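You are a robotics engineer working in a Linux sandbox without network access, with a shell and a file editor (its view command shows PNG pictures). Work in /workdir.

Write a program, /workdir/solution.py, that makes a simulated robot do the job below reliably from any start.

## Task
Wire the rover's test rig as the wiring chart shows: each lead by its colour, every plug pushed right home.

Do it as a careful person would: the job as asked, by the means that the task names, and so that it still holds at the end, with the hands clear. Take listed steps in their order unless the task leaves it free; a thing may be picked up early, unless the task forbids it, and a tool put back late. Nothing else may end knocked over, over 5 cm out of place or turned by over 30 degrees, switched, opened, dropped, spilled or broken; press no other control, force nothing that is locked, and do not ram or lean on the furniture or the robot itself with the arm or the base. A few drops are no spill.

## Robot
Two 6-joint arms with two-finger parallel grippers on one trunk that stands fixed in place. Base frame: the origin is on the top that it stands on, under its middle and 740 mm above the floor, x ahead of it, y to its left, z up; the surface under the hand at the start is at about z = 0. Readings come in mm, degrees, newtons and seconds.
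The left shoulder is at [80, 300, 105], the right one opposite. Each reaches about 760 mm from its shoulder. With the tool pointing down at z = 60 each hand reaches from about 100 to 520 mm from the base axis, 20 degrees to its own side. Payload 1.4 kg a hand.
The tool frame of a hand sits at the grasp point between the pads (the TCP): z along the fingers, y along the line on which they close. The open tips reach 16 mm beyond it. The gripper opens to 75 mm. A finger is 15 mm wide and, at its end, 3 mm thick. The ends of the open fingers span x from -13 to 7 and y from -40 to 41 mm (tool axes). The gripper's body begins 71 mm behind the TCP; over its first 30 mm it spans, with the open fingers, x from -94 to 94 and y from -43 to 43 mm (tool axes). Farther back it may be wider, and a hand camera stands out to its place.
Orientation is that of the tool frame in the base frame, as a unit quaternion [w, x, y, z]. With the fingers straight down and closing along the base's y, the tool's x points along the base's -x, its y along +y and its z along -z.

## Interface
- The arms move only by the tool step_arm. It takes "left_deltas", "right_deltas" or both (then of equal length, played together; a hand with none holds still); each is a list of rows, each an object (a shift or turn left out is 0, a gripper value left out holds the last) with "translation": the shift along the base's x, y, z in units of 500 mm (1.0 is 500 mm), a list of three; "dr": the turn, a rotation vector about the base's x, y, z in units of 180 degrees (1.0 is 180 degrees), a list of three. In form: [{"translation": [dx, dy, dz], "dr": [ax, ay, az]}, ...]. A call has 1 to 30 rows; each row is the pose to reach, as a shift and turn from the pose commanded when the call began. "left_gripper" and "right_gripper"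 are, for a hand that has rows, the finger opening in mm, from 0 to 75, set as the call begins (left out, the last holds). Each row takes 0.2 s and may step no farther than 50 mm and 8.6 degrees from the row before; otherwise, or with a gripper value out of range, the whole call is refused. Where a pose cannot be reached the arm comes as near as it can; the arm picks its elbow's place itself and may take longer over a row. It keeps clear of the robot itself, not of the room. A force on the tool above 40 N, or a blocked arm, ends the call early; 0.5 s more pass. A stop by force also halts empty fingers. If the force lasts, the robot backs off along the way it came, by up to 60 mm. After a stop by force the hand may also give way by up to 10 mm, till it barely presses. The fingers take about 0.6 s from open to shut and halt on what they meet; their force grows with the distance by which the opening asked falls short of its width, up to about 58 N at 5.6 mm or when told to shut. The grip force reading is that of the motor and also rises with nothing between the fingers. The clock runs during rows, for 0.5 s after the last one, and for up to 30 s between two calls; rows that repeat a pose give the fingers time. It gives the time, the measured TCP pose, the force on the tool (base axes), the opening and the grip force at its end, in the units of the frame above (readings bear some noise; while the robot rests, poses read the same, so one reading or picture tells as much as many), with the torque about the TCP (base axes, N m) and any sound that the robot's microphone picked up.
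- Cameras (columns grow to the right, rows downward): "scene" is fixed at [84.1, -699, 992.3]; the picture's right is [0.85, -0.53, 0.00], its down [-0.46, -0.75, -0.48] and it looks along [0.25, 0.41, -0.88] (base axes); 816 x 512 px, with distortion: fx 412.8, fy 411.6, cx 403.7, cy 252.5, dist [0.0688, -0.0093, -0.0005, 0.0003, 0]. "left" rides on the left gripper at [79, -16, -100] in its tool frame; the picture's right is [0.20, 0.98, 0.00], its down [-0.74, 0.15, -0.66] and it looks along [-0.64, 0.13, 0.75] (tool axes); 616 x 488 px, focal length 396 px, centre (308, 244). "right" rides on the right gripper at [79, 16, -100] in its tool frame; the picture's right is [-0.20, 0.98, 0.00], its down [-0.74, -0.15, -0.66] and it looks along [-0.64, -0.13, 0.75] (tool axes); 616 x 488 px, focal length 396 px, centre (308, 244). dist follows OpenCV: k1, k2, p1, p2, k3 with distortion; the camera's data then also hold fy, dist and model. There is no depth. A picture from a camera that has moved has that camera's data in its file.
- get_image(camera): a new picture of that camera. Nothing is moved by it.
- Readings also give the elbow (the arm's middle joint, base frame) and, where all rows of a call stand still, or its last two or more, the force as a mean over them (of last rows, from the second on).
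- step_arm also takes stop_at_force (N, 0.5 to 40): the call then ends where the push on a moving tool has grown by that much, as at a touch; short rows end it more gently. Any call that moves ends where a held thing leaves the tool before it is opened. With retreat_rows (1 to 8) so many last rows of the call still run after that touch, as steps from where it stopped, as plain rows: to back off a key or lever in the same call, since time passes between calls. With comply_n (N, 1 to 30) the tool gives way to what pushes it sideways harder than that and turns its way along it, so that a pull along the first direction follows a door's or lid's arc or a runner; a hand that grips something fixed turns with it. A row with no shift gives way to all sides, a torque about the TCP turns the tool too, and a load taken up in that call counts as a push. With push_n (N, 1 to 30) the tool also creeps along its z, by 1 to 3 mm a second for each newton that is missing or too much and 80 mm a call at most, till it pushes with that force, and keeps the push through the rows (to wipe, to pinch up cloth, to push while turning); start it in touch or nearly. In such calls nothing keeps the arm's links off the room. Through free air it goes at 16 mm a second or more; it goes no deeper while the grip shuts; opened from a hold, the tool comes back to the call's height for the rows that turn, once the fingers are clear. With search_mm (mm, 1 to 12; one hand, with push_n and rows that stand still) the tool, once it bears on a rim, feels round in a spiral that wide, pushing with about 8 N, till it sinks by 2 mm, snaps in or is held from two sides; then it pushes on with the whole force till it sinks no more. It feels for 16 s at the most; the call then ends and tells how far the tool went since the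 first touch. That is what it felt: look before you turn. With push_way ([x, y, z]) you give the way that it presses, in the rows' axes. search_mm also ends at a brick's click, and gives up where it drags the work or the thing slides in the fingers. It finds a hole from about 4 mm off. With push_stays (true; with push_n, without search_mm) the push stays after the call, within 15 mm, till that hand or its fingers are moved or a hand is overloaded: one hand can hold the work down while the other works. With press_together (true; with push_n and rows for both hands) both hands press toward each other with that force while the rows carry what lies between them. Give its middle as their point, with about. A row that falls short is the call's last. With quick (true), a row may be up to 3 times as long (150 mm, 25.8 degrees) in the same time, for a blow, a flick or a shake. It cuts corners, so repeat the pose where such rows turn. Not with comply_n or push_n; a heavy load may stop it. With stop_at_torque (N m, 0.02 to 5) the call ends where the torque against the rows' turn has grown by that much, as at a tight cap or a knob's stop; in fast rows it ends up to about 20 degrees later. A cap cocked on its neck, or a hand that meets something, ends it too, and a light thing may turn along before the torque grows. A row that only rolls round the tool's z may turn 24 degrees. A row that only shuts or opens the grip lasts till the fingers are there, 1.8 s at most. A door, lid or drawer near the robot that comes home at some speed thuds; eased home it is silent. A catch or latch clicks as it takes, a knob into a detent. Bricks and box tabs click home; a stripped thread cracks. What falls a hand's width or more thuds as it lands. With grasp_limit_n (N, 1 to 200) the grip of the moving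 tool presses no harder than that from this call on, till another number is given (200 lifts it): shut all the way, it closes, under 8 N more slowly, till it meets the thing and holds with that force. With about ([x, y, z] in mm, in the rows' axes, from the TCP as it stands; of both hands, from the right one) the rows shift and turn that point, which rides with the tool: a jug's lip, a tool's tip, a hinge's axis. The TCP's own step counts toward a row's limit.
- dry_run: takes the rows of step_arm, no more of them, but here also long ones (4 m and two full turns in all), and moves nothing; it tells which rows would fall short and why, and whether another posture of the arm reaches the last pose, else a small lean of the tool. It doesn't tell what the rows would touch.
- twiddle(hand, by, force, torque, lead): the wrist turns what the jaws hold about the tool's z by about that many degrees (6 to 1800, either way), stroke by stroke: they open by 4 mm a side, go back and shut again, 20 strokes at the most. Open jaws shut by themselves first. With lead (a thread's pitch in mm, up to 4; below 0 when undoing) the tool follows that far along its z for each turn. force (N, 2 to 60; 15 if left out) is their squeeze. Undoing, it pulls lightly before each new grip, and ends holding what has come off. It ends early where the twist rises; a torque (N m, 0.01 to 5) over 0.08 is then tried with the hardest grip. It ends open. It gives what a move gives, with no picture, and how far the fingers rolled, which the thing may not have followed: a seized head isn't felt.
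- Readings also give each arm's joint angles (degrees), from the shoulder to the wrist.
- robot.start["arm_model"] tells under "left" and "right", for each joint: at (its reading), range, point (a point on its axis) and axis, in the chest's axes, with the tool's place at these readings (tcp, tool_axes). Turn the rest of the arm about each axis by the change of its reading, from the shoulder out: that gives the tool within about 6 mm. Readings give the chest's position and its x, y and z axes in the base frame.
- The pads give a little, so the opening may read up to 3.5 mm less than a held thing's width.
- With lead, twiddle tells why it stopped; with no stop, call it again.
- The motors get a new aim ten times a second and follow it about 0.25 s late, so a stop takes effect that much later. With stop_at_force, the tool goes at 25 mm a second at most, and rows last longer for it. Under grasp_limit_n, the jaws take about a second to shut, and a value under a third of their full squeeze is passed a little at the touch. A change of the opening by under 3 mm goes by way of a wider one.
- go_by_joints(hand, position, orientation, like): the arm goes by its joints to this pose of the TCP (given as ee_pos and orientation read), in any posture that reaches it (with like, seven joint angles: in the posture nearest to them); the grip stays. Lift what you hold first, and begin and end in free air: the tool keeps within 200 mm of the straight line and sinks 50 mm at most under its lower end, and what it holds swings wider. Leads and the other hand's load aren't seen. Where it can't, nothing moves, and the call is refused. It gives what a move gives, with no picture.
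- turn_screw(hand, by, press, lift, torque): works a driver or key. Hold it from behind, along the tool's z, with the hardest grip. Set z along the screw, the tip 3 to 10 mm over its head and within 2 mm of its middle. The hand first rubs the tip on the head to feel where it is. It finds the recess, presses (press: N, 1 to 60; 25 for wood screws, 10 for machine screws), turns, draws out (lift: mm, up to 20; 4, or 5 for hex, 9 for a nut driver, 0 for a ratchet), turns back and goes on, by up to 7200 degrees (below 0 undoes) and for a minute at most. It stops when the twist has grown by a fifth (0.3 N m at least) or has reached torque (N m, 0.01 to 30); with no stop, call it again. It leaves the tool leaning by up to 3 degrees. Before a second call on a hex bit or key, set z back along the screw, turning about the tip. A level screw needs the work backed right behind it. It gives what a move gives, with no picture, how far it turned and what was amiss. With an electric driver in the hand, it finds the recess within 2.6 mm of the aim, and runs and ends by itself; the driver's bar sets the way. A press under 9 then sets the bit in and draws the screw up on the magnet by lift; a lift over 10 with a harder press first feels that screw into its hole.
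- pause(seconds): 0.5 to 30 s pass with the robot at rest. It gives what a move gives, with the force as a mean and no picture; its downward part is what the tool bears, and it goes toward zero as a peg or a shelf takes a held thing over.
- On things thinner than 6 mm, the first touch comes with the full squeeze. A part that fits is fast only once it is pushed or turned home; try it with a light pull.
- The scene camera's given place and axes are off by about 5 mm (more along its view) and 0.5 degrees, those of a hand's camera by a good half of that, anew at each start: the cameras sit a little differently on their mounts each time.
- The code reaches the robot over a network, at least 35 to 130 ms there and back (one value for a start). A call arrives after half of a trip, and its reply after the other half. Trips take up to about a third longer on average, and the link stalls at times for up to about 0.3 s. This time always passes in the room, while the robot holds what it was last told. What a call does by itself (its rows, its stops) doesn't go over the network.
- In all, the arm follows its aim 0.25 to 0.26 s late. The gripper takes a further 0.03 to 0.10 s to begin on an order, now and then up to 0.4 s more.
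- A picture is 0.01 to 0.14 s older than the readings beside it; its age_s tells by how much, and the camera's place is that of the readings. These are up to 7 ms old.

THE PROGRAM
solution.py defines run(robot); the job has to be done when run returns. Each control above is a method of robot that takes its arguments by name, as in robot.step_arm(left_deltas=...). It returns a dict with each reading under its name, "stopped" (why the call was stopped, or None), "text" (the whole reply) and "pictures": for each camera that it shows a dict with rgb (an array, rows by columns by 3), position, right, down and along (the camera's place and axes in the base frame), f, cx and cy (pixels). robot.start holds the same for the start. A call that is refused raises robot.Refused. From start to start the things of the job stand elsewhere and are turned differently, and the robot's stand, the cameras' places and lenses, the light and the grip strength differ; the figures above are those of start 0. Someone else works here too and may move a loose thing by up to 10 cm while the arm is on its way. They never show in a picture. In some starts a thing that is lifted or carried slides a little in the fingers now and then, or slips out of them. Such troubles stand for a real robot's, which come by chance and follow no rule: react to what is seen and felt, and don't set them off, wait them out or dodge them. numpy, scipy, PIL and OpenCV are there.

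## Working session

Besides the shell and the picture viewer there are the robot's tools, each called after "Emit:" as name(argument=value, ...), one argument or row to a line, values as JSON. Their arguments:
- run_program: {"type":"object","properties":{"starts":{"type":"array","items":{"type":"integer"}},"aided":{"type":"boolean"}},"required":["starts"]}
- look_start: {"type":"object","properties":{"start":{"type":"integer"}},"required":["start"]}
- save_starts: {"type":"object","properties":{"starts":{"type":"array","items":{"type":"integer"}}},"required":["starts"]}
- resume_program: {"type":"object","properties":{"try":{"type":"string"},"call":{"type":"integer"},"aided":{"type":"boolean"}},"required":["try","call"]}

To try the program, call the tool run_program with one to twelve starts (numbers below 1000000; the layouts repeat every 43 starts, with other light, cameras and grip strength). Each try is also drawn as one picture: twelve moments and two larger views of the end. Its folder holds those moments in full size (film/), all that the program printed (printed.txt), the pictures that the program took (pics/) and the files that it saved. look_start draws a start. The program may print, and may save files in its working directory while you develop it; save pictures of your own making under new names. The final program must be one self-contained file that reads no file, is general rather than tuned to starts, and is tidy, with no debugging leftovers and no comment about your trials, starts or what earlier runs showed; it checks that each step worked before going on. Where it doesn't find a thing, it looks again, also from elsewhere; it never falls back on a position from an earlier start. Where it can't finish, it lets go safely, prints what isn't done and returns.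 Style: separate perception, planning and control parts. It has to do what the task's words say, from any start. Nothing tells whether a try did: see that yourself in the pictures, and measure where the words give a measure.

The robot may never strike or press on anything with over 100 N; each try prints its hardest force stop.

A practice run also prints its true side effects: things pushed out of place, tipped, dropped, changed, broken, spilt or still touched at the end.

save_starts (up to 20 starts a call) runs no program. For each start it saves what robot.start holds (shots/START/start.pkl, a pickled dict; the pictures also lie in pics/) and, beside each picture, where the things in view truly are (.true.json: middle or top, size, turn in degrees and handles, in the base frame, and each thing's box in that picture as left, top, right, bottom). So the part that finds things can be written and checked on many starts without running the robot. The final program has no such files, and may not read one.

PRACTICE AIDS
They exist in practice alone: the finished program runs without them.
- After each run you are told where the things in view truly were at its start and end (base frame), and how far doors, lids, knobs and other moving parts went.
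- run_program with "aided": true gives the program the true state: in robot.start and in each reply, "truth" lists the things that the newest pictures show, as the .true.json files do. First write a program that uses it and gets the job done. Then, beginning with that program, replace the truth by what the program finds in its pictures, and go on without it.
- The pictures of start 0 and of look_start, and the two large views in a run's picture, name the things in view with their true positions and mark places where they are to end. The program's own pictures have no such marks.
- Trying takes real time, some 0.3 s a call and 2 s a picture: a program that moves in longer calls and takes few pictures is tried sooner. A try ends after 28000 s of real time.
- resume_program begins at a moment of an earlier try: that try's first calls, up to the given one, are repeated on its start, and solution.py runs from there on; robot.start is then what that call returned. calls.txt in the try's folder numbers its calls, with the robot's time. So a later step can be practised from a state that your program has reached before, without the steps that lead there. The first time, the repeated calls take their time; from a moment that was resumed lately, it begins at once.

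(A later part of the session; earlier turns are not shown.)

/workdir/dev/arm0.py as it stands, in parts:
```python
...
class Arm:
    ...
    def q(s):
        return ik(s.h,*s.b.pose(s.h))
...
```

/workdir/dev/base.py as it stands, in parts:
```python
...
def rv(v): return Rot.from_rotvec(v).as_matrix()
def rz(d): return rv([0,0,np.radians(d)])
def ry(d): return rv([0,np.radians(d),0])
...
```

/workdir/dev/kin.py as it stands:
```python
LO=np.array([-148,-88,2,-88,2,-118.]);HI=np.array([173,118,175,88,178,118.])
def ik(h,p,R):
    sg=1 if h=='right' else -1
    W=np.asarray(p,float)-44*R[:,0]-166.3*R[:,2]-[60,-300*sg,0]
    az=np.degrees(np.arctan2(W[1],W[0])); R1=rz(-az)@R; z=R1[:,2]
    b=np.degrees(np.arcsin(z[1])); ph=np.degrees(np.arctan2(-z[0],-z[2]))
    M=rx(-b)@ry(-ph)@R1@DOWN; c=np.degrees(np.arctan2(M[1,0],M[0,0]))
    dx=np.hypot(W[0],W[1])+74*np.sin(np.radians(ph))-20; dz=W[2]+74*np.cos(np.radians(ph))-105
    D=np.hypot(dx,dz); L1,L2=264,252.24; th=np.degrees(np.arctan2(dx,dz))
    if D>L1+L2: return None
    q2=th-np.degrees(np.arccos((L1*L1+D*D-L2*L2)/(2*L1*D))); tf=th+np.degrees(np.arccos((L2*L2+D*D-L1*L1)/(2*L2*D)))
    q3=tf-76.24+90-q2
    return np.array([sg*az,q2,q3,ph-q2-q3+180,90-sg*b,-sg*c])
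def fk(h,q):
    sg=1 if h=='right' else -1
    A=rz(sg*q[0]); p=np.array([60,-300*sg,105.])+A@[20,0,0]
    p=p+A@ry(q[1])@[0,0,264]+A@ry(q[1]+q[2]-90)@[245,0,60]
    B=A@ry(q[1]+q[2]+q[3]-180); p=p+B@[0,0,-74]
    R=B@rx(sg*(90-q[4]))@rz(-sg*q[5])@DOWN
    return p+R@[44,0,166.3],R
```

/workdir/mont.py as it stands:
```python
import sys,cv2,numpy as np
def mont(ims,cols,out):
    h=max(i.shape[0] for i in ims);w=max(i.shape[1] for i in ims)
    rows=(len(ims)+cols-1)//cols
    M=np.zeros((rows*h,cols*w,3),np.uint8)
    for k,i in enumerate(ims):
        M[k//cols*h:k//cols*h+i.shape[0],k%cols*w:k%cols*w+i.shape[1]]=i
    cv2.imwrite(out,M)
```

Emit:
run_program(
  starts=[12,28,20],
  aided=true,
)

```text
start 12: the program ran to its end; ended at 160 s after 162 calls; force stops 0; side effects: none; picture: runs/030_start12/film.png
truly, at the start (base frame, mm): yellow patch lead middle [338.0, 108.0, 3.0]; yellow jack plug middle [184.0, 108.0, 6.0], turned -90.0 degrees; yellow jack plug middle [490.0, 112.0, 6.0], turned -88.0 degrees; red patch lead middle [331.0, -541.0, 3.0]; red jack plug middle [186.0, -589.0, 6.0], turned -72.0 degrees; red jack plug middle [477.0, -494.0, 6.0], turned -72.0 degrees; white patch lead middle [457.0, 88.0, 3.0]; white jack plug middle [314.0, 36.0, 6.0], turned -70.0 degrees; white jack plug middle [601.0, 142.0, 6.0], turned -70.0 degrees; green patch lead middle [478.0, -595.0, 3.0]; green jack plug middle [328.0, -564.0, 6.0], turned -96.0 degrees; green jack plug middle [625.0, -636.0, 6.0], turned -106.0 degrees; blue patch lead middle [301.0, 290.0, 3.0]; blue jack plug middle [151.0, 260.0, 6.0], turned -78.0 degrees; blue jack plug middle [451.0, 322.0, 6.0], turned -78.0 degrees; test rig middle [339.0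, -196.0, 22.0], turned -96.0 degrees
truly, at the end (base frame, mm): yellow patch lead middle [338.0, 108.0, 3.0]; yellow jack plug middle [184.0, 108.0, 6.0], turned -90.0 degrees; yellow jack plug middle [490.0, 112.0, 6.0], turned -88.0 degrees; red patch lead middle [331.0, -541.0, 3.0]; red jack plug middle [186.0, -589.0, 6.0], turned -72.0 degrees; red jack plug middle [477.0, -494.0, 6.0], turned -72.0 degrees; white patch lead middle [457.0, 88.0, 3.0]; white jack plug middle [314.0, 36.0, 6.0], turned -70.0 degrees; white jack plug middle [601.0, 142.0, 6.0], turned -70.0 degrees; green patch lead middle [478.0, -595.0, 3.0]; green jack plug middle [328.0, -564.0, 6.0], turned -96.0 degrees; green jack plug middle [625.0, -636.0, 6.0], turned -106.0 degrees; blue patch lead middle [301.0, 290.0, 3.0]; blue jack plug middle [151.0, 260.0, 6.0], turned -78.0 degrees; blue jack plug middle [451.0, 322.0, 6.0], turned -78.0 degrees; test rig middle [339.0, -196.0, 22.0], turned -96.0 degrees
{'name': 'test rig', 'centre': [339.0, -196.0, 22.0], 'size': [340.0, 200.0, 43.0], 'yaw': -96.0, 'tilt': 0, 'foot_top_z': [0.0, 43.0]}

start 28: the program ran to its end; ended at 163 s after 162 calls; force stops 0; side effects: none; picture: runs/030_start28/film.png
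truly, at the start (base frame, mm): yellow patch lead middle [271.0, 530.0, 3.0]; yellow jack plug middle [118.0, 529.0, 6.0], turned -89.0 degrees; yellow jack plug middle [424.0, 533.0, 6.0], turned -89.0 degrees; red patch lead middle [406.0, -106.0, 3.0]; red jack plug middle [254.0, -94.0, 6.0], turned -95.0 degrees; red jack plug middle [559.0, -119.0, 6.0], turned -95.0 degrees; white patch lead middle [464.0, 601.0, 3.0]; white jack plug middle [311.0, 585.0, 6.0], turned -84.0 degrees; white jack plug middle [616.0, 618.0, 6.0], turned -84.0 degrees; green patch lead middle [508.0, -257.0, 3.0]; green jack plug middle [363.0, -306.0, 6.0], turned -71.0 degrees; green jack plug middle [653.0, -206.0, 6.0], turned -71.0 degrees; blue patch lead middle [269.0, 694.0, 3.0]; blue jack plug middle [122.0, 652.0, 6.0], turned -74.0 degrees; blue jack plug middle [416.0, 738.0, 6.0], turned -74.0 degrees; test rig middle [327.0, 216.0, 22.0], turned -101.0 degrees
truly, at the end (base frame, mm): yellow patch lead middle [271.0, 530.0, 3.0]; yellow jack plug middle [118.0, 529.0, 6.0], turned -89.0 degrees; yellow jack plug middle [424.0, 533.0, 6.0], turned -89.0 degrees; red patch lead middle [406.0, -106.0, 3.0]; red jack plug middle [254.0, -94.0, 6.0], turned -95.0 degrees; red jack plug middle [559.0, -119.0, 6.0], turned -95.0 degrees; white patch lead middle [464.0, 601.0, 3.0]; white jack plug middle [311.0, 585.0, 6.0], turned -84.0 degrees; green patch lead middle [508.0, -257.0, 3.0]; green jack plug middle [363.0, -306.0, 6.0], turned -71.0 degrees; green jack plug middle [653.0, -206.0, 6.0], turned -71.0 degrees; blue patch lead middle [269.0, 694.0, 3.0]; blue jack plug middle [122.0, 652.0, 6.0], turned -74.0 degrees; blue jack plug middle [416.0,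 738.0, 6.0], turned -74.0 degrees; test rig middle [327.0, 216.0, 22.0], turned -101.0 degrees; wiring chart middle [599.0, 168.0, 133.0], turned -90.0 degrees
{'name': 'test rig', 'centre': [327.0, 216.0, 22.0], 'size': [340.0, 200.0, 43.0], 'yaw': -101.0, 'tilt': 0, 'foot_top_z': [0.0, 43.0]}

start 20: the program ran to its end; ended at 156 s after 162 calls; force stops 0; side effects: none; picture: runs/030_start20/film.png
truly, at the start (base frame, mm): yellow patch lead middle [285.0, 229.0, 3.0]; yellow jack plug middle [133.0, 215.0, 6.0], turned -85.0 degrees; yellow jack plug middle [437.0, 244.0, 6.0], turned -85.0 degrees; red patch lead middle [437.0, -561.0, 3.0]; red jack plug middle [286.0, -585.0, 6.0], turned -81.0 degrees; red jack plug middle [588.0, -538.0, 6.0], turned -81.0 degrees; white patch lead middle [346.0, 150.0, 3.0]; white jack plug middle [196.0, 177.0, 6.0], turned -100.0 degrees; white jack plug middle [497.0, 124.0, 6.0], turned -100.0 degrees; green patch lead middle [288.0, -696.0, 3.0]; green jack plug middle [143.0, -646.0, 6.0], turned -109.0 degrees; green jack plug middle [433.0, -745.0, 6.0], turned -109.0 degrees; blue patch lead middle [464.0, 275.0, 3.0]; blue jack plug middle [311.0, 289.0, 6.0], turned -95.0 degrees; blue jack plug middle [616.0, 262.0, 6.0], turned -95.0 degrees; test rig middle [372.0, -185.0, 22.0], turned -88.0 degrees
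truly, at the end (base frame, mm): yellow patch lead middle [285.0, 229.0, 3.0]; yellow jack plug middle [133.0, 215.0, 6.0], turned -85.0 degrees; yellow jack plug middle [437.0, 244.0, 6.0], turned -85.0 degrees; red patch lead middle [437.0, -561.0, 3.0]; red jack plug middle [286.0, -585.0, 6.0], turned -81.0 degrees; red jack plug middle [588.0, -538.0, 6.0], turned -81.0 degrees; white patch lead middle [346.0, 150.0, 3.0]; white jack plug middle [196.0, 177.0, 6.0], turned -100.0 degrees; white jack plug middle [497.0, 124.0, 6.0], turned -100.0 degrees; green patch lead middle [288.0, -696.0, 3.0]; green jack plug middle [143.0, -646.0, 6.0], turned -109.0 degrees; green jack plug middle [433.0, -745.0, 6.0], turned -109.0 degrees; blue patch lead middle [464.0, 275.0, 3.0]; blue jack plug middle [311.0, 289.0, 6.0], turned -95.0 degrees; blue jack plug middle [616.0, 262.0, 6.0], turned -95.0 degrees; test rig middle [372.0, -185.0, 22.0], turned -88.0 degrees
{'name': 'test rig', 'centre': [372.0, -185.0, 22.0], 'size': [340.0, 200.0, 43.0], 'yaw': -88.0, 'tilt': 0, 'foot_top_z': [0.0, 43.0]}
```

```bash
cd /workdir; mkdir -p src; cat > dev/vis0.py <<'E'
import numpy as np, cv2, pickle, sys, time
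sys.path.insert(0,'/workdir'); 
exec(open('/workdir/dev/base.py').read()); exec(open('/workdir/dev/kin.py').read())
from scipy.optimize import least_squares
from mont import mont
np.set_printoptions(precision=2,suppress=True,linewidth=200)
TOP=39.5
SOCK=np.array([[(i-2)*w,v,TOP] for w,v in ((36,0),(66,82)) for i in range(5)],float)
class View:
    def __init__(s,pic,pos=None,R=None):
        s.rgb=pic['rgb']; s.f=pic['f']; s.c=np.array([pic['cx'],pic['cy']])-.5
        s.pos=np.array(pic['position'],float) if pos is None else pos
        s.R=np.array([pic['right'],pic['down'],pic['along']]).T if R is None else R
    def project(s,P):
        Q=(P-s.pos)@s.R; return Q[...,:2]/np.maximum(Q[...,2:],1)*s.f+s.c
    def plane(s,px,z):
        px=np.asarray(px,float); d=np.concatenate([(px-s.c)/s.f,np.ones(px.shape[:-1]+(1,))],-1)@s.R.T
        return s.pos+d*((z-s.pos[2])/d[...,2:])
    def sample(s,P,im=None):
        uv=s.project(P).astype('f4'); return cv2.remap(s.rgb if im is None else im,uv[...,0],uv[...,1],cv2.INTER_LINEAR)
def ring_score(g,step):
    r=int(5.6/step)+1; y,x=np.mgrid[-r:r+1,-r:r+1]*step; d=np.hypot(x,y); a=np.arctan2(y,x)
    L=np.log(g+12); S=[];O=[]
    for k in range(8):
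        w=np.clip(1-np.abs((a-k*np.pi/4+np.pi)%(2*np.pi)-np.pi)/(np.pi/4),0,1)
        ring=w*np.exp(-((d-2.55)/.5)**2); out=w*np.exp(-((d-4.6)/.7)**2)
        o=cv2.filter2D(L,-1,out/out.sum()); S.append(cv2.filter2D(L,-1,ring/ring.sum())-o); O.append(o)
    S=np.sort(S,0); return S[:3].mean(0)-np.std(O,0)*.5
def peaks(m,r,n,thr):
    k=cv2.dilate(m,np.ones((2*r+1,2*r+1),'u1')); ys,xs=np.nonzero((m>=k)&(m>thr)); o=np.argsort(-m[ys,xs])[:n]; return xs[o],ys[o]
def ortho(view,C,Rr,u0,u1,v0,v1,step,z=TOP):
    U,V=np.meshgrid(np.arange(u0,u1,step),np.arange(v0,v1,step)); P=np.stack([U,V,U*0+z],-1)@Rr.T+C
    return view.sample(P,view.rgb.astype('f4').mean(2)),P
E
cat > dev/t1.py <<'E'
exec(open('dev/vis0.py').read())
ims=[]
for run in ('030_start12','030_start28','030_start20'):
  L=pickle.load(open(f'runs/{run}/log.pkl','rb'))
  for d in L[:8:2]:
    v=View(d['pic']); Rr=rz(d['rig']['yaw']); C=np.array(d['rig']['centre'])*[1,1,0]+Rr@[0,-60,0]
    t=time.time(); g,P=ortho(v,C,Rr,-170,170,-50,130,.5); m=ring_score(g,.5); xs,ys=peaks(m,8,20,.02); 
    im=cv2.cvtColor(np.clip(g*1.5,0,255).astype('u1'),cv2.COLOR_GRAY2BGR)
    for x,y in zip(xs,ys): cv2.circle(im,(int(x),int(y)),10,(0,255,0)); cv2.putText(im,'%d'%(m[y,x]*100),(int(x)+10,int(y)),0,.45,(0,255,255))
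    ims.append(im)
print(time.time()-t); mont(ims,3,'v/m.png')
E
python3 dev/t1.py
```

```text
0.3160367012023926
```

View /workdir/v/m.png

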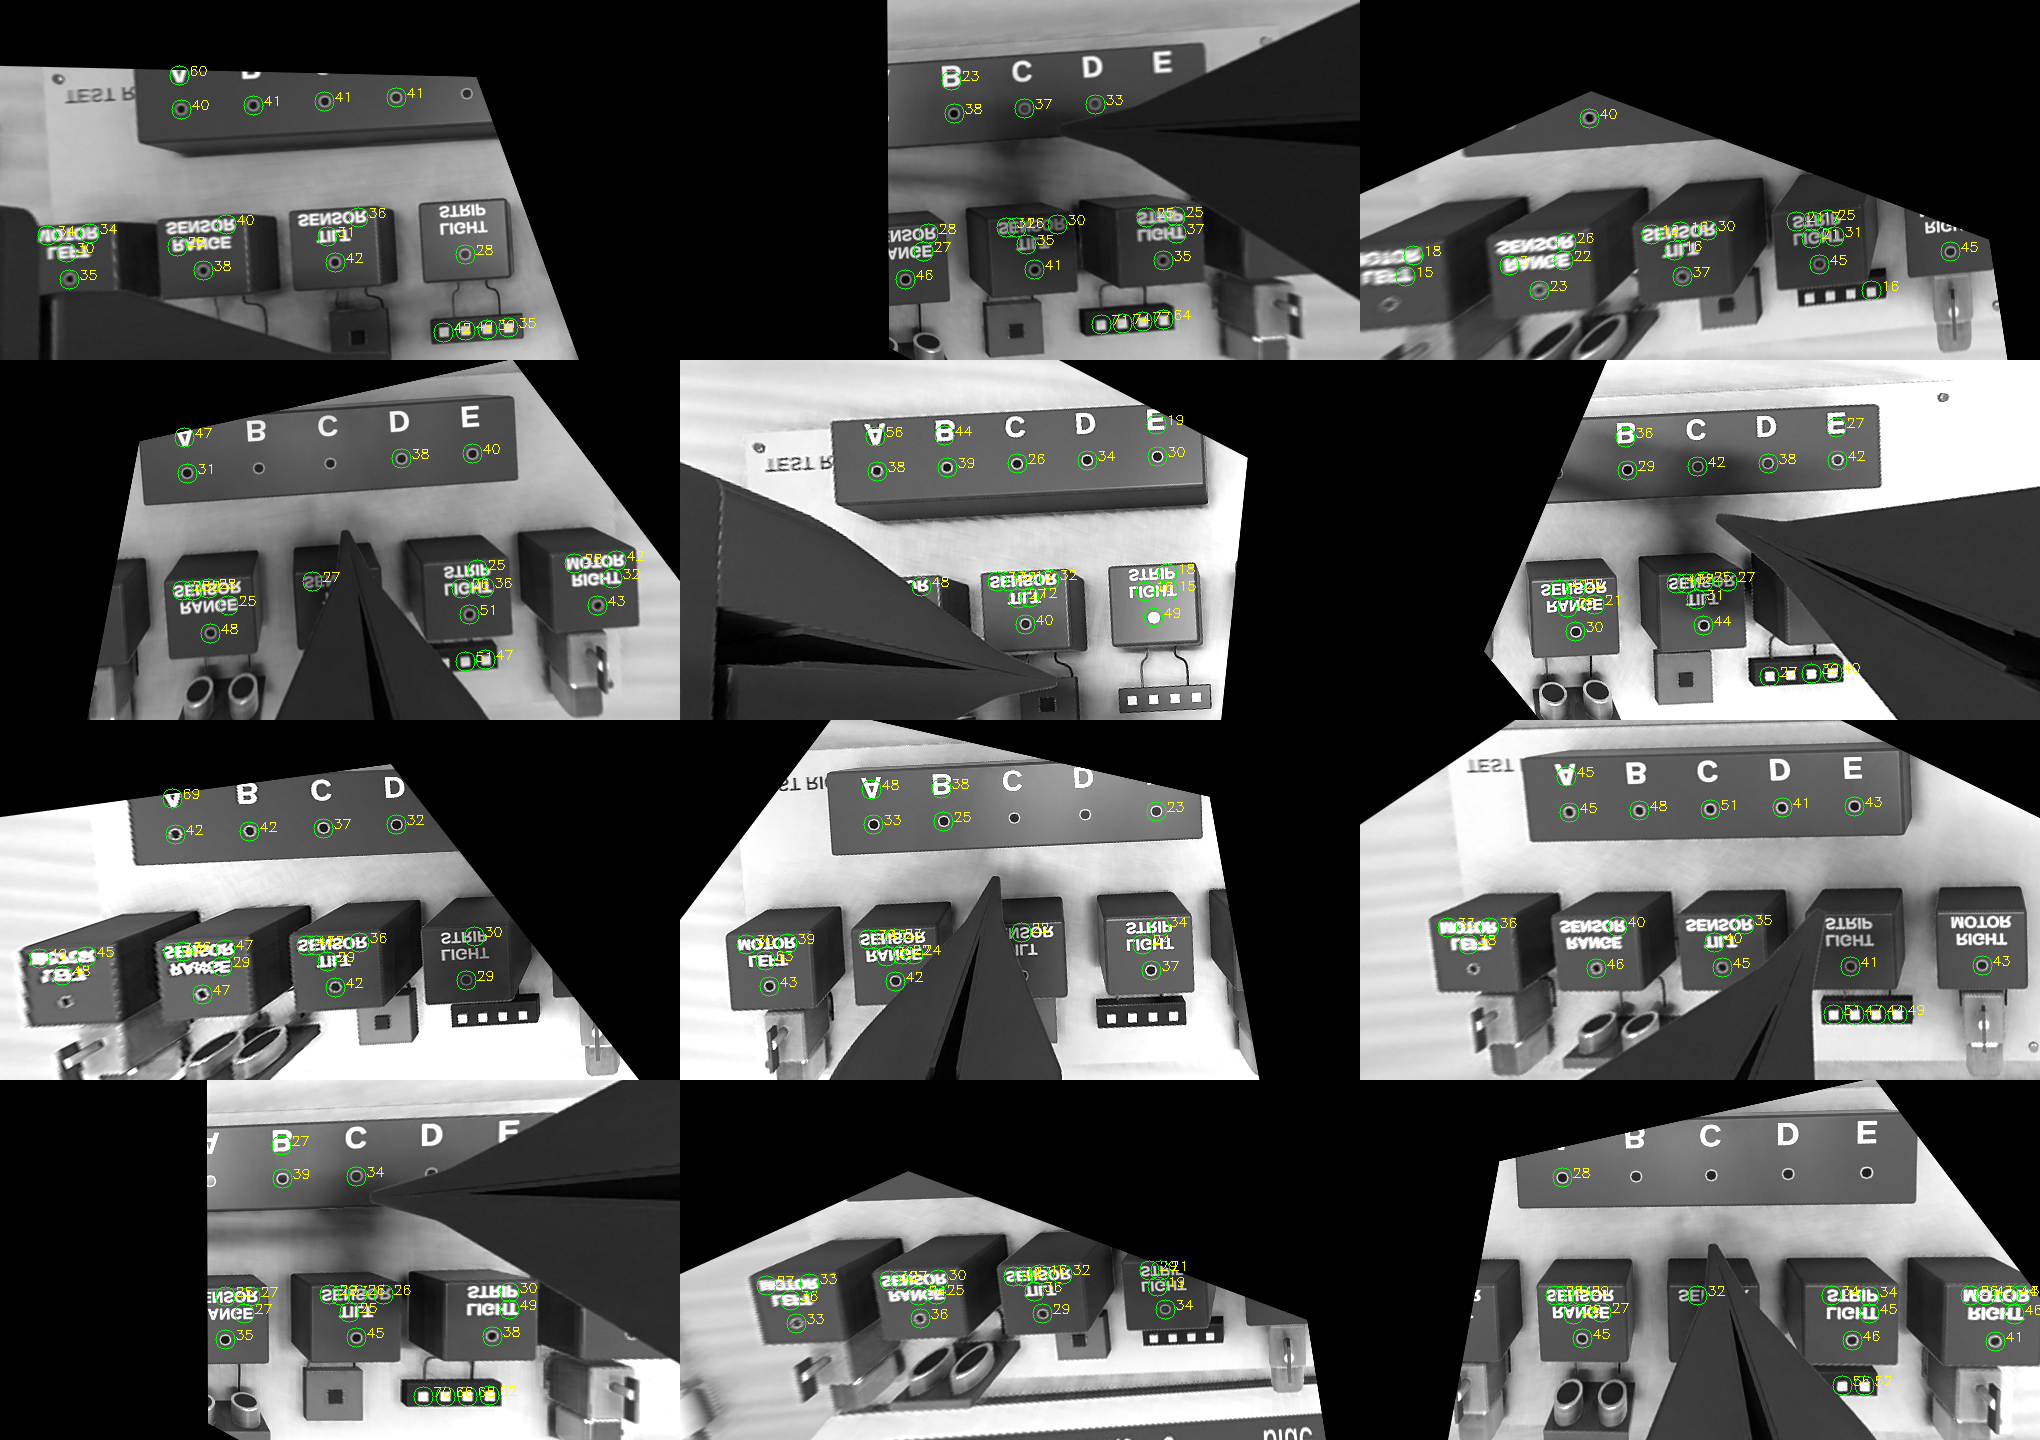

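```bash
cd /workdir; cat >> dev/vis0.py <<'E'
def ring_score(g,step):
    r=int(7/step)+1; y,x=np.mgrid[-r:r+1,-r:r+1]*step; d=np.hypot(x,y); a=np.arctan2(y,x)
    L=np.log(g+12); S=[]; f=lambda im,k: cv2.filter2D(im,-1,(k/k.sum()).astype('f4'))
    for k in range(8):
        w=np.clip(1-np.abs((a-k*np.pi/4+np.pi)%(2*np.pi)-np.pi)/(np.pi/4),0,1)
        S.append(f(L,w*np.exp(-((d-2.55)/.5)**2))-f(L,w*np.exp(-((d-4.6)/.7)**2)))
    out=((d>4.3)&(d<6.5))*1.; sd=np.sqrt(np.maximum(f(L*L,out)-f(L,out)**2,0))
    return np.sort(S,0)[:4].mean(0)-2*sd
def centre(view,p,Rr):
    "sub-pixel by point symmetry"
    for it in range(2):
        k=np.arange(-30,31)*.2; U,V=np.meshgrid(k,k); g=np.log(view.sample(p+np.stack([U,V,U*0],-1)@Rr.T,view.rgb.astype('f4').mean(2))+12)
        t=np.exp(-((np.hypot(U,V)[8:-8,8:-8]-2.55)/.55)**2)-.5*np.exp(-((np.hypot(U,V)[8:-8,8:-8]-3.8)/.55)**2); 
        m=cv2.matchTemplate(g,t.astype('f4'),cv2.TM_CCORR); y,x=np.unravel_index(m[1:-1,1:-1].argmax(),(15,15)); y+=1;x+=1
        par=lambda a,b,c: np.clip(.5*(a-c)/(a-2*b+c-1e-9),-1,1)
        p=p+Rr@[(x-8+par(*m[y,x-1:x+2]))*.2,(y-8+par(*m[y-1:y+2,x]))*.2,0]
    return p
def sockets(view,C,Rr,far=32):
    g,P=ortho(view,C,Rr,-170,170,-45,125,.5); m=ring_score(g,.5); xs,ys=peaks(m,8,16,.06)
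    Q=(P[ys,xs]-C)@Rr; z=Q[:,0]+1j*Q[:,1]; s=SOCK[:,0]+1j*SOCK[:,1]; best=(0,None)
    pairs=[(i,k) for i in range(10) for k in range(len(z)) if abs(z[k]-s[i])<far]
    for i,k in pairs:
        for j,l in pairs:
            if j<=i or k==l: continue
            a=(z[l]-z[k])/(s[j]-s[i])
            if abs(a-1)>.15: continue
            D=np.abs((z[k]+a*(s-s[i]))[:,None]-z); sc=np.clip(1-(D.min(1)/5)**2,0,1).sum()
            if sc>best[0]: best=(sc,{n:D[n].argmin() for n in range(10) if D[n].min()<5})
    if best[1] is None: return {}
    return {n:view.project(centre(view,P[ys[k],xs[k]],Rr)) for n,k in best[1].items()}
E
cat > dev/t2.py <<'E'
exec(open('dev/vis0.py').read())
out={}
for run in sys.argv[1:]:
  L=pickle.load(open(f'runs/{run}/log.pkl','rb')); o=[]
  for d in L:
    v=View(d['pic']); Rr=rz(d['rig']['yaw']); C=np.array(d['rig']['centre'])*[1,1,0]+Rr@[0,-60,0]
    d['px']=sockets(v,C,Rr); d['pic']={k:x for k,x in d['pic'].items() if k!='rgb'}; o.append(d)
  print(run,[len(d['px']) for d in o]); out[run]=o
pickle.dump(out,open('dev/t2.pkl','wb'))
E
python3 dev/t2.py 030_start12 030_start28 030_start20
cat > dev/t3.py <<'E'
exec(open('dev/vis0.py').read())
D=pickle.load(open('dev/t2.pkl','rb'))
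for run,L in D.items():
    L=[d for d in L if len(d['px'])>=6]; h=L[0]['h']; Rr=rz(L[0]['rig']['yaw']); C=np.array(L[0]['rig']['centre'])*[1,1,0]+Rr@[0,-60,0]; S=SOCK@Rr.T+C
    for n,d in enumerate(L[:20]):
        p=d['pic']; p['rgb']=None; v=View(p); ids=list(d['px']); px=np.array([d['px'][i] for i in ids])
        r=least_squares(lambda x:(View(p,v.pos+x[:3],rv(np.radians(x[3:]))@v.R).project(S[ids])-px).ravel(),np.zeros(6))
        t,R=fk(h,d['q']); e=rv(np.radians(r.x[3:]))@(t-v.pos)+v.pos+r.x[:3]-t
        print(run,len(ids),'rms %.2f'%r.fun.std(),'tcp',R.T@e,'rot',R.T@r.x[3:],np.sign(d['q']-d['q0']).astype(int),'moved',(v.pos-t-R@[79,16 if h=='right' else -16,-100]).round(1))
E
python3 dev/t3.py
```

```text
030_start12 [9, 8, 6, 7, 5, 7, 8, 9, 6, 6, 7, 7, 8, 8, 7, 7, 6, 6, 7, 7, 7, 7, 9, 9, 5, 10, 2, 2, 9, 9, 8, 8, 8, 10, 8, 9, 8, 7, 7, 7, 8, 8, 9, 9, 9, 9, 4, 8, 6, 6, 10, 9]
030_start28 [7, 6, 6, 6, 8, 8, 8, 9, 6, 6, 8, 7, 10, 9, 7, 7, 7, 7, 6, 8, 7, 8, 6, 7, 7, 7, 8, 8, 7, 7, 8, 9, 7, 7, 7, 7, 5, 7, 7, 7, 7, 8, 7, 7, 9, 8, 7, 8, 5, 5, 7, 9]
030_start20 [8, 8, 5, 7, 4, 5, 7, 8, 6, 6, 7, 7, 6, 6, 5, 6, 4, 4, 7, 8, 6, 7, 10, 7, 6, 9, 5, 7, 7, 8, 6, 5, 4, 4, 7, 4, 7, 6, 7, 7, 5, 5, 7, 6, 4, 7, 4, 5, 4, 5, 9, 8]
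030_start12 9 rms 0.03 tcp [ 1.13 -4.46 -3.64] rot [ 0.78  0.63 -3.57] [ 1 -1  1  1 -1 -1] moved [ 0.4 -0.9  0.5]
030_start12 8 rms 0.03 tcp [-0.13 -3.02 -4.26] rot [ 0.67  0.5  -4.2 ] [-1  1 -1 -1  1  1] moved [-0.1 -0.5  0.5]
030_start12 6 rms 0.01 tcp [ 5.69 -5.21 -1.82] rot [-0.6  -0.85 -3.89] [ 1 -1 -1 -1  1  1] moved [ 0.7 -1.3  0.9]
030_start12 7 rms 0.02 tcp [ 6.78 -5.16 -2.84] rot [-0.9  -0.93 -3.98] [-1  1  1  1 -1 -1] moved [ 0.5 -1.3  0.9]
030_start12 7 rms 0.02 tcp [ 5.2  -2.09 -2.22] rot [ 0.54  0.38 -3.93] [-1 -1 -1 -1 -1 -1] moved [ 0.4 -0.8  0.8]
030_start12 8 rms 0.01 tcp [ 2.19 -2.91 -1.12] rot [ 0.86 -1.1  -3.63] [ 1 -1 -1  1 -1 -1] moved [ 0.5 -0.8  1. ]
030_start12 9 rms 0.01 tcp [ 5.14 -1.29 -2.1 ] rot [ 0.62 -0.63 -4.28] [-1 -1  1 -1  1  1] moved [ 1.3 -0.7  0.7]
030_start12 6 rms 0.01 tcp [ 5.97 -3.44 -1.92] rot [ 0.17 -0.75 -3.65] [ 1 -1  1 -1  1 -1] moved [ 0.6 -1.4  0.7]
030_start12 6 rms 0.01 tcp [ 6.89 -2.78 -2.32] rot [ 0.17 -1.24 -4.33] [-1  1 -1  1 -1  1] moved [ 1.8 -1.6  1. ]
030_start12 7 rms 0.01 tcp [ 6.93 -4.04 -2.12] rot [ 0.37 -1.08 -4.28] [-1  1 -1 -1 -1  1] moved [ 1.6 -0.8  0.7]
030_start12 7 rms 0.02 tcp [ 5.76 -2.73 -1.34] rot [ 0.03 -0.95 -3.6 ] [ 1 -1  1  1  1 -1] moved [ 0.4 -1.   0.9]
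030_start12 8 rms 0.01 tcp [ 5.07 -3.6  -1.44] rot [ 0.   -1.29 -3.63] [ 1 -1 -1 -1 -1 -1] moved [ 0.9 -1.3  0.4]
030_start12 8 rms 0.02 tcp [ 7.42 -2.44 -1.5 ] rot [-0.31 -1.1  -4.32] [-1  1 -1  1  1  1] moved [ 1.2 -1.2  0.6]
030_start12 7 rms 0.04 tcp [ 3.65 -3.07 -2.51] rot [ 0.46  0.11 -3.59] [ 1  1 -1  1  1 -1] moved [ 0.2 -1.4  0.8]
030_start12 7 rms 0.04 tcp [ 3.87 -2.99 -2.79] rot [ 0.58  0.47 -4.24] [-1 -1  1 -1 -1  1] moved [ 0.6 -0.4  0.6]
030_start12 6 rms 0.04 tcp [ 4.12 -4.36 -2.41] rot [ 0.74  0.86 -4.  ] [ 1  1 -1  1 -1  1] moved [-0.3 -0.6  1.1]
030_start12 6 rms 0.03 tcp [ 3.01 -2.05 -1.47] rot [ 0.3   0.82 -4.01] [-1 -1  1 -1  1 -1] moved [ 0.5 -1.   0.7]
030_start12 7 rms 0.02 tcp [ 2.64 -2.24 -2.04] rot [ 0.8   0.48 -4.04] [-1 -1  1  1 -1 -1] moved [-0.  -0.7  1. ]
030_start12 7 rms 0.01 tcp [ 3.86 -3.1  -2.59] rot [ 0.61  0.43 -3.93] [ 1  1 -1 -1  1  1] moved [ 0.6 -0.8  0.8]
030_start12 7 rms 0.03 tcp [ 3.24 -4.28 -2.14] rot [ 0.11  0.88 -3.71] [ 1 -1 -1 -1  1 -1] moved [ 0.2 -1.1  0.6]
030_start28 7 rms 0.02 tcp [-0.49 -2.62 -5.08] rot [ 0.76 -0.56 -2.73] [ 1 -1  1  1 -1 -1] moved [0.9 0.2 0. ]
030_start28 6 rms 0.01 tcp [ 2.34 -1.76 -4.92] rot [ 0.73 -0.35 -2.08] [-1  1 -1 -1  1  1] moved [1.2 0.  0. ]
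030_start28 6 rms 0.02 tcp [ 2.51 -5.21 -3.8 ] rot [-0.88 -0.48 -2.61] [ 1 -1 -1 -1  1  1] moved [ 0.4 -0.7  0.3]
030_start28 6 rms 0.01 tcp [ 1.41 -4.93 -4.85] rot [-1.18 -0.31 -2.44] [-1  1  1  1 -1 -1] moved [ 0.3 -0.3  0.2]
030_start28 8 rms 0.05 tcp [ 3.34 -2.78 -5.16] rot [ 0.13 -0.6  -2.7 ] [1 1 1 1 1 1] moved [ 1.  -0.3 -0. ]
030_start28 8 rms 0.05 tcp [ 4.75 -3.51 -5.32] rot [ 0.16 -0.83 -2.58] [-1 -1 -1 -1 -1 -1] moved [ 0.7 -0.2  0.4]
030_start28 8 rms 0.02 tcp [ 1.07 -2.22 -3.14] rot [-0.14 -1.44 -2.92] [ 1 -1 -1  1 -1 -1] moved [ 1.1 -0.3  0.2]
030_start28 9 rms 0.01 tcp [ 2.56 -4.56 -3.93] rot [ 0.06 -1.24 -2.29] [-1  1  1 -1  1  1] moved [ 1.2 -0.3 -0.2]
030_start28 6 rms 0.02 tcp [ 2.75 -3.99 -3.77] rot [-0.48 -0.91 -2.84] [ 1 -1  1 -1  1 -1] moved [ 0.3  0.  -0.2]
030_start28 6 rms 0.02 tcp [ 2.47 -4.49 -3.88] rot [-0.91 -0.95 -2.23] [-1  1 -1  1 -1  1] moved [ 0.7 -0.6  0.5]
030_start28 8 rms 0.01 tcp [ 2.88 -4.87 -4.47] rot [-0.71 -0.85 -2.31] [-1  1 -1 -1 -1  1] moved [ 0.8 -0.6 -0.3]
030_start28 7 rms 0.02 tcp [ 2.76 -3.89 -4.23] rot [-0.48 -1.02 -2.87] [ 1  1  1  1  1 -1] moved [ 0.4 -0.6 -0. ]
030_start28 10 rms 0.03 tcp [ 3.65 -3.12 -4.  ] rot [-0.86 -0.87 -2.88] [ 1 -1  1 -1 -1 -1] moved [ 0.6 -0.5 -0. ]
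030_start28 9 rms 0.02 tcp [ 1.23 -4.1  -4.05] rot [-0.91 -1.23 -2.22] [-1  1 -1  1  1  1] moved [ 0.5 -0.7  0.1]
030_start28 7 rms 0.02 tcp [ 3.1  -3.   -3.76] rot [ 0.34 -0.65 -2.94] [ 1  1 -1  1  1  1] moved [0.9 0.  0. ]
030_start28 7 rms 0.03 tcp [ 4.36 -3.13 -4.39] rot [ 0.3  -0.85 -2.29] [-1 -1  1 -1 -1  1] moved [ 1.5 -0.5 -0. ]
030_start28 7 rms 0.05 tcp [ 3.97 -3.54 -4.61] rot [-0.23 -0.81 -2.4 ] [ 1 -1 -1  1  1  1] moved [ 0.7 -0.3 -0.1]
030_start28 7 rms 0.03 tcp [ 4.61 -4.29 -5.83] rot [-0.1  -0.92 -2.3 ] [-1  1  1 -1 -1 -1] moved [ 0.7 -0.6  0.3]
030_start28 6 rms 0.03 tcp [ 4.8  -3.71 -4.11] rot [ 0.63 -0.41 -2.76] [-1 -1 -1  1 -1  1] moved [1.  0.  0.1]
030_start28 8 rms 0.06 tcp [ 2.17 -2.89 -3.66] rot [ 0.21 -0.31 -3.26] [ 1  1  1 -1  1 -1] moved [ 1.  -0.1 -0.1]
030_start20 8 rms 0.01 tcp [-4.93  1.26  3.74] rot [ 1.   -3.83 -2.12] [ 1  1 -1  1  1 -1] moved [-1.1 -0.3  0.7]
030_start20 8 rms 0.02 tcp [-5.3   1.86  3.69] rot [ 1.23 -3.49 -2.48] [-1  1  1 -1 -1  1] moved [-1.  -0.1  0.3]
030_start20 7 rms 0.02 tcp [ 6.13 -1.17 -2.47] rot [-3.46  1.61 -1.79] [-1  1  1  1 -1 -1] moved [-0.4 -0.6  0.3]
030_start20 7 rms 0.01 tcp [-2.85  4.23  4.39] rot [-2.2  -3.23 -1.75] [ 1 -1 -1  1 -1 -1] moved [-0.6 -0.3  0.9]
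030_start20 8 rms 0.02 tcp [-1.2   5.97  3.64] rot [-2.23 -3.03 -2.38] [-1 -1  1 -1  1  1] moved [-0.3  0.1  0. ]
030_start20 6 rms 0.02 tcp [1.16 2.4  1.35] rot [-3.49 -1.26 -1.63] [ 1 -1  1 -1  1 -1] moved [-0.5 -0.7  0.3]
030_start20 6 rms 0.01 tcp [2.15 3.1  1.54] rot [-3.37 -1.6  -2.05] [-1  1 -1  1 -1  1] moved [-0.3  0.1  0.6]
030_start20 7 rms 0.02 tcp [2.83 3.23 0.96] rot [-3.33 -1.44 -2.24] [-1  1 -1 -1 -1  1] moved [ 0.  -0.1  0.4]
030_start20 7 rms 0.01 tcp [1.39 2.99 0.41] rot [-3.51 -1.14 -1.85] [ 1 -1  1  1  1 -1] moved [-0.6 -0.5  0.7]
030_start20 6 rms 0.02 tcp [2.65 2.94 1.88] rot [-3.61 -0.22 -1.6 ] [ 1 -1  1 -1 -1 -1] moved [-0.4 -0.6  0.7]
030_start20 6 rms 0.02 tcp [5.07 4.25 1.89] rot [-3.9  -0.27 -2.27] [-1  1 -1  1  1  1] moved [-0.6 -0.6  0.6]
030_start20 6 rms 0.02 tcp [-5.19  0.25 -0.69] rot [ 2.07 -3.   -2.97] [-1 -1 -1 -1 -1  1] moved [-1.   0.2  0.5]
030_start20 7 rms 0.02 tcp [-4.54  3.04  4.32] rot [-0.07 -3.79 -2.43] [-1  1 -1  1 -1  1] moved [-1.3  0.4  1. ]
030_start20 8 rms 0.01 tcp [-3.38  2.18  3.39] rot [-0.5  -3.86 -2.01] [ 1  1  1 -1  1 -1] moved [-0.5  0.2  0.6]
030_start20 6 rms 0.02 tcp [-5.12 -2.48  2.39] rot [ 3.6  -1.3  -2.71] [ 1 -1 -1 -1  1 -1] moved [-1.  -0.2  0.5]
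030_start20 7 rms 0.02 tcp [-6.65 -2.73  1.29] rot [ 3.75 -1.   -3.16] [-1  1  1  1 -1  1] moved [-1.4  0.2  0.6]
030_start20 10 rms 0.02 tcp [-1.55  5.02  2.18] rot [-2.22 -2.82 -1.52] [ 1 -1  1  1 -1  1] moved [-0.8 -0.   0.9]
030_start20 7 rms 0.01 tcp [0.31 7.08 2.55] rot [-2.55 -2.61 -1.82] [-1  1 -1 -1  1 -1] moved [-0.4 -0.2  0.5]
030_start20 6 rms 0.01 tcp [-1.75  3.18  2.29] rot [-1.61 -3.24 -1.48] [ 1  1  1 -1 -1 -1] moved [-0.3 -0.3  0.5]
030_start20 9 rms 0.02 tcp [-1.96  5.69  3.16] rot [-1.77 -3.31 -2.18] [-1  1 -1  1  1  1] moved [-0.6 -0.   0.9]
```

```bash
cd /workdir; cat > dev/t4.py <<'E'
exec(open('dev/vis0.py').read())
D=pickle.load(open('dev/t2.pkl','rb'))
def levers(h,q):
    sg=1 if h=='right' else -1
    A=rz(sg*q[0]); S=A@[20,0,0]; E=S+A@ry(q[1])@[0,0,264]; J=E+A@ry(q[1]+q[2]-90)@[245,0,60]
    B=A@ry(q[1]+q[2]+q[3]-180); W=J+B@[0,0,-74]; p,R=fk(h,q); G=W+R@[8,0,70]
    f=A[:,0]; ax5=B[:,0]
    t5=np.cross(G-W,[0,0,-1])@ax5*-sg; a,b,c=(E-S)@f,(J-E)@f,(G-J)@f
    return np.array([0,a+.7*b+.4*c,b+.6*c,c,t5,0])/100
for run,L in D.items():
    L=[d for d in L if len(d['px'])>=6]; h=L[0]['h']; Rr=rz(L[0]['rig']['yaw']); C=np.array(L[0]['rig']['centre'])*[1,1,0]+Rr@[0,-60,0]; S=SOCK@Rr.T+C
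    M=[];T=[]
    for d in L:
        p=d['pic']; p['rgb']=None; v=View(p); t,R=fk(h,d['q']); M.append(R.T@v.R); T.append(R.T@(v.pos-t))
    M=Rot.from_matrix(M).mean().as_matrix(); T=np.mean(T,0); print(run,T)
    for d in L:
        p=d['pic']; v=View(p); ids=list(d['px']); px=np.array([d['px'][i] for i in ids])
        r=least_squares(lambda x:(View(p,v.pos+x[:3],rv(np.radians(x[3:]))@v.R).project(S[ids])-px).ravel(),np.zeros(6)); d['rms']=r.fun.std()
        d['Rt']=rv(np.radians(r.x[3:]))@v.R; d['pt']=v.pos+r.x[:3]
        R=Rot.from_matrix(v.R@M.T).as_matrix(); d['qc']=ik(h,v.pos-R@T,R); d['g']=levers(h,d['qc']); d['dir']=np.sign(d['q']-d['q0'])
    L=[d for d in L if d['rms']<.1]
    print(' qc-q along dir',np.mean([(d['qc']-d['q'])*d['dir'] for d in L],0),np.std([(d['qc']-d['q']) for d in L],0))
    def res(x,use):
        r=[]
        for d in L:
            t,R=fk(h,d['qc']+x[:6]+use[0]*x[6:12]*d['dir']+use[1]*x[12:18]*d['g']+use[2]*x[18:24]*np.tanh(d['g']/.15))
            Rt=rz(x[32])@d['Rt']@rv(np.radians(x[27:30]))@M.T; tt=rz(x[32])@(d['pt']-C)+C+[x[30],x[31],0]-Rt@(T+x[24:27])
            r.append(np.r_[R.T@(tt-t),np.degrees(Rot.from_matrix(R.T@Rt).as_rotvec())*3])
        return np.r_[np.ravel(r),x[:24]*.3,x[24:27]*.4,x[27:30]*3,x[30:33]*5]
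    for use in ((0,0,0),(1,0,0),(1,1,0),(1,0,1),(1,1,1)):
        s=least_squares(res,np.zeros(33),args=(use,)); x=s.x
        print(use,s.fun[:len(L)*6].reshape(-1,6).std(0)/[1,1,1,3,3,3],'off',x[:6],'play',x[6:12],'\n      flex',x[12:18],'sg',x[18:24],'mount',x[24:33])
E
python3 dev/t4.py
```

```text
030_start12 [  78.37   15.52 -100.67]
 qc-q along dir [0.   0.   0.   0.04 0.08 0.09] [0.08 0.13 0.14 0.1  0.11 0.14]
(0, 0, 0) [0.98 0.84 0.46 0.17 0.19 0.26] off [ 1.06 -0.05  0.58 -0.8   0.97 -3.22] play [-0.  0. -0. -0.  0.  0.] 
      flex [ 0. -0. -0.  0. -0.  0.] sg [-0. -0.  0.  0. -0.  0.] mount [ 4.19 -1.71 -4.72  0.03 -0.03 -0.11  0.05 -0.04  0.26]
(1, 0, 0) [0.5  0.37 0.29 0.1  0.14 0.06] off [ 1.07 -0.06  0.67 -0.9   0.97 -3.21] play [-0.18 -0.05 -0.01 -0.12 -0.16 -0.13] 
      flex [ 0. -0.  0. -0. -0.  0.] sg [-0. -0. -0.  0. -0.  0.] mount [ 4.14 -1.78 -5.09  0.03 -0.03 -0.1   0.03 -0.05  0.26]
(1, 1, 0) [0.35 0.29 0.26 0.1  0.1  0.06] off [ 1.06 -0.46 -0.47 -0.4   0.97 -3.18] play [-0.18 -0.04 -0.02 -0.12 -0.16 -0.13] 
      flex [ 0.    0.18  0.27  0.57  0.51 -0.  ] sg [-0.  0.  0. -0. -0.  0.] mount [ 4.45 -1.8  -2.91  0.02 -0.02 -0.1   0.02 -0.05  0.23]
(1, 0, 1) [0.39 0.25 0.27 0.11 0.1  0.06] off [ 1.05 -0.03  0.14 -0.49  0.94 -3.21] play [-0.18 -0.05 -0.02 -0.12 -0.16 -0.13] 
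      flex [ 0. -0. -0.  0. -0.  0.] sg [-0.   -0.03  0.14  0.19  0.09  0.  ] mount [ 4.43 -1.74 -3.37  0.04 -0.01 -0.08  0.05 -0.04  0.24]
(1, 1, 1) [0.35 0.26 0.26 0.1  0.1  0.06] off [ 1.06 -0.23 -0.27 -0.39  0.97 -3.17] play [-0.18 -0.05 -0.02 -0.12 -0.16 -0.13] 
      flex [-0.    0.18  0.3   0.11  0.25  0.  ] sg [ 0.   -0.23 -0.27  0.14  0.06  0.  ] mount [ 4.46 -1.79 -2.93  0.02 -0.02 -0.1   0.02 -0.05  0.21]
030_start28 [ 78.29 -16.29 -99.95]
 qc-q along dir [0.01 0.   0.02 0.07 0.05 0.06] [0.05 0.08 0.08 0.11 0.08 0.1 ]
(0, 0, 0) [1.03 0.83 0.83 0.21 0.2  0.31] off [-0.   -0.69  1.56 -1.7   0.02  2.23] play [ 0.  0.  0. -0.  0.  0.] 
      flex [ 0. -0. -0.  0.  0. -0.] sg [ 0. -0.  0.  0.  0.  0.] mount [ 2.75 -2.12 -7.47  0.42 -0.07 -0.11  0.3  -0.02 -0.31]
(1, 0, 0) [0.57 0.54 0.76 0.18 0.17 0.15] off [-0.   -0.69  1.6  -1.74  0.02  2.23] play [-0.2  -0.05 -0.01 -0.07 -0.14 -0.1 ] 
      flex [-0. -0. -0.  0.  0.  0.] sg [-0.  0.  0. -0.  0. -0.] mount [ 2.73 -2.09 -7.63  0.42 -0.07 -0.12  0.28 -0.01 -0.33]
(1, 1, 0) [0.44 0.6  0.61 0.15 0.15 0.13] off [-0.   -1.12  1.64 -1.46  0.04  2.28] play [-0.2  -0.04 -0.02 -0.09 -0.14 -0.1 ] 
      flex [ 0.    0.2  -0.11  0.8   0.11  0.  ] sg [-0. -0.  0.  0. -0. -0.] mount [ 2.94 -2.09 -6.53  0.42 -0.05 -0.1   0.27 -0.02 -0.28]
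(1, 0, 1) [0.47 0.54 0.74 0.15 0.16 0.13] off [-0.01 -0.34  0.71 -1.54  0.03  2.28] play [-0.2  -0.05 -0.01 -0.09 -0.14 -0.1 ] 
      flex [ 0. -0.  0. -0.  0. -0.] sg [ 0.   -0.34  0.71  0.17  0.01 -0.  ] mount [ 2.86 -2.11 -6.86  0.42 -0.06 -0.11  0.34 -0.05 -0.27]
(1, 1, 1) [0.44 0.59 0.61 0.15 0.15 0.13] off [-0.01 -0.56  0.84 -1.47  0.04  2.28] play [-0.2  -0.04 -0.02 -0.09 -0.14 -0.1 ] 
      flex [ 0.    0.2  -0.12  0.62 -0.03  0.  ] sg [-0.   -0.56  0.84  0.05  0.04  0.  ] mount [ 2.94 -2.1  -6.56  0.42 -0.05 -0.1   0.27 -0.02 -0.27]
030_start20 [  79.34   16.02 -100.55]
 qc-q along dir [-0.   -0.03  0.    0.08  0.07  0.09] [0.08 0.09 0.1  0.11 0.09 0.13]
(0, 0, 0) [0.92 1.29 1.67 0.17 0.14 0.26] off [ 0.51 -2.49  4.04 -5.11 -1.28 -1.91] play [ 0.  0. -0.  0.  0. -0.] 
      flex [ 0. -0.  0.  0.  0. -0.] sg [-0.  0.  0. -0.  0.  0.] mount [-0.74 -0.18 -3.44 -0.    0.08  0.1   0.47  0.11  0.46]
(1, 0, 0) [0.65 1.07 1.62 0.14 0.12 0.07] off [ 0.48 -2.48  4.07 -5.15 -1.31 -1.9 ] play [-0.17 -0.05  0.01 -0.06 -0.13 -0.1 ] 
      flex [ 0. -0. -0. -0.  0.  0.] sg [ 0.  0.  0.  0. -0. -0.] mount [-0.68 -0.15 -3.6   0.    0.09  0.11  0.46  0.1   0.44]
(1, 1, 0) [0.5  0.93 0.39 0.17 0.15 0.05] off [ 0.46 -4.49  6.37 -4.11 -1.26 -1.78] play [-0.17  0.   -0.   -0.06 -0.16 -0.1 ] 
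      flex [ 0.    0.79 -1.24  1.57  2.68 -0.  ] sg [ 0.  0.  0. -0. -0.  0.] mount [-0.18 -0.22  0.26  0.05 -0.01  0.01  0.19  0.02  0.3 ]
(1, 0, 1) [0.63 0.84 1.62 0.17 0.12 0.06] off [ 0.47 -1.25  1.85 -4.69 -1.38 -1.92] play [-0.18 -0.05  0.01 -0.06 -0.16 -0.1 ] 
      flex [-0. -0. -0.  0. -0.  0.] sg [-0.   -1.25  1.85  0.01  0.52  0.  ] mount [-0.58 -0.15 -1.7   0.09  0.09  0.11  0.41  0.08  0.45]
(1, 1, 1) [0.5  0.89 0.4  0.19 0.13 0.05] off [ 0.46 -2.22  3.39 -4.19 -1.28 -1.78] play [-0.18  0.01 -0.   -0.05 -0.16 -0.1 ] 
      flex [ 0.    0.77 -1.37  2.36  1.15  0.  ] sg [-0.   -2.22  3.39 -0.21  0.33  0.  ] mount [-0.23 -0.24 -0.    0.06  0.01  0.02  0.18  0.01  0.29]
```

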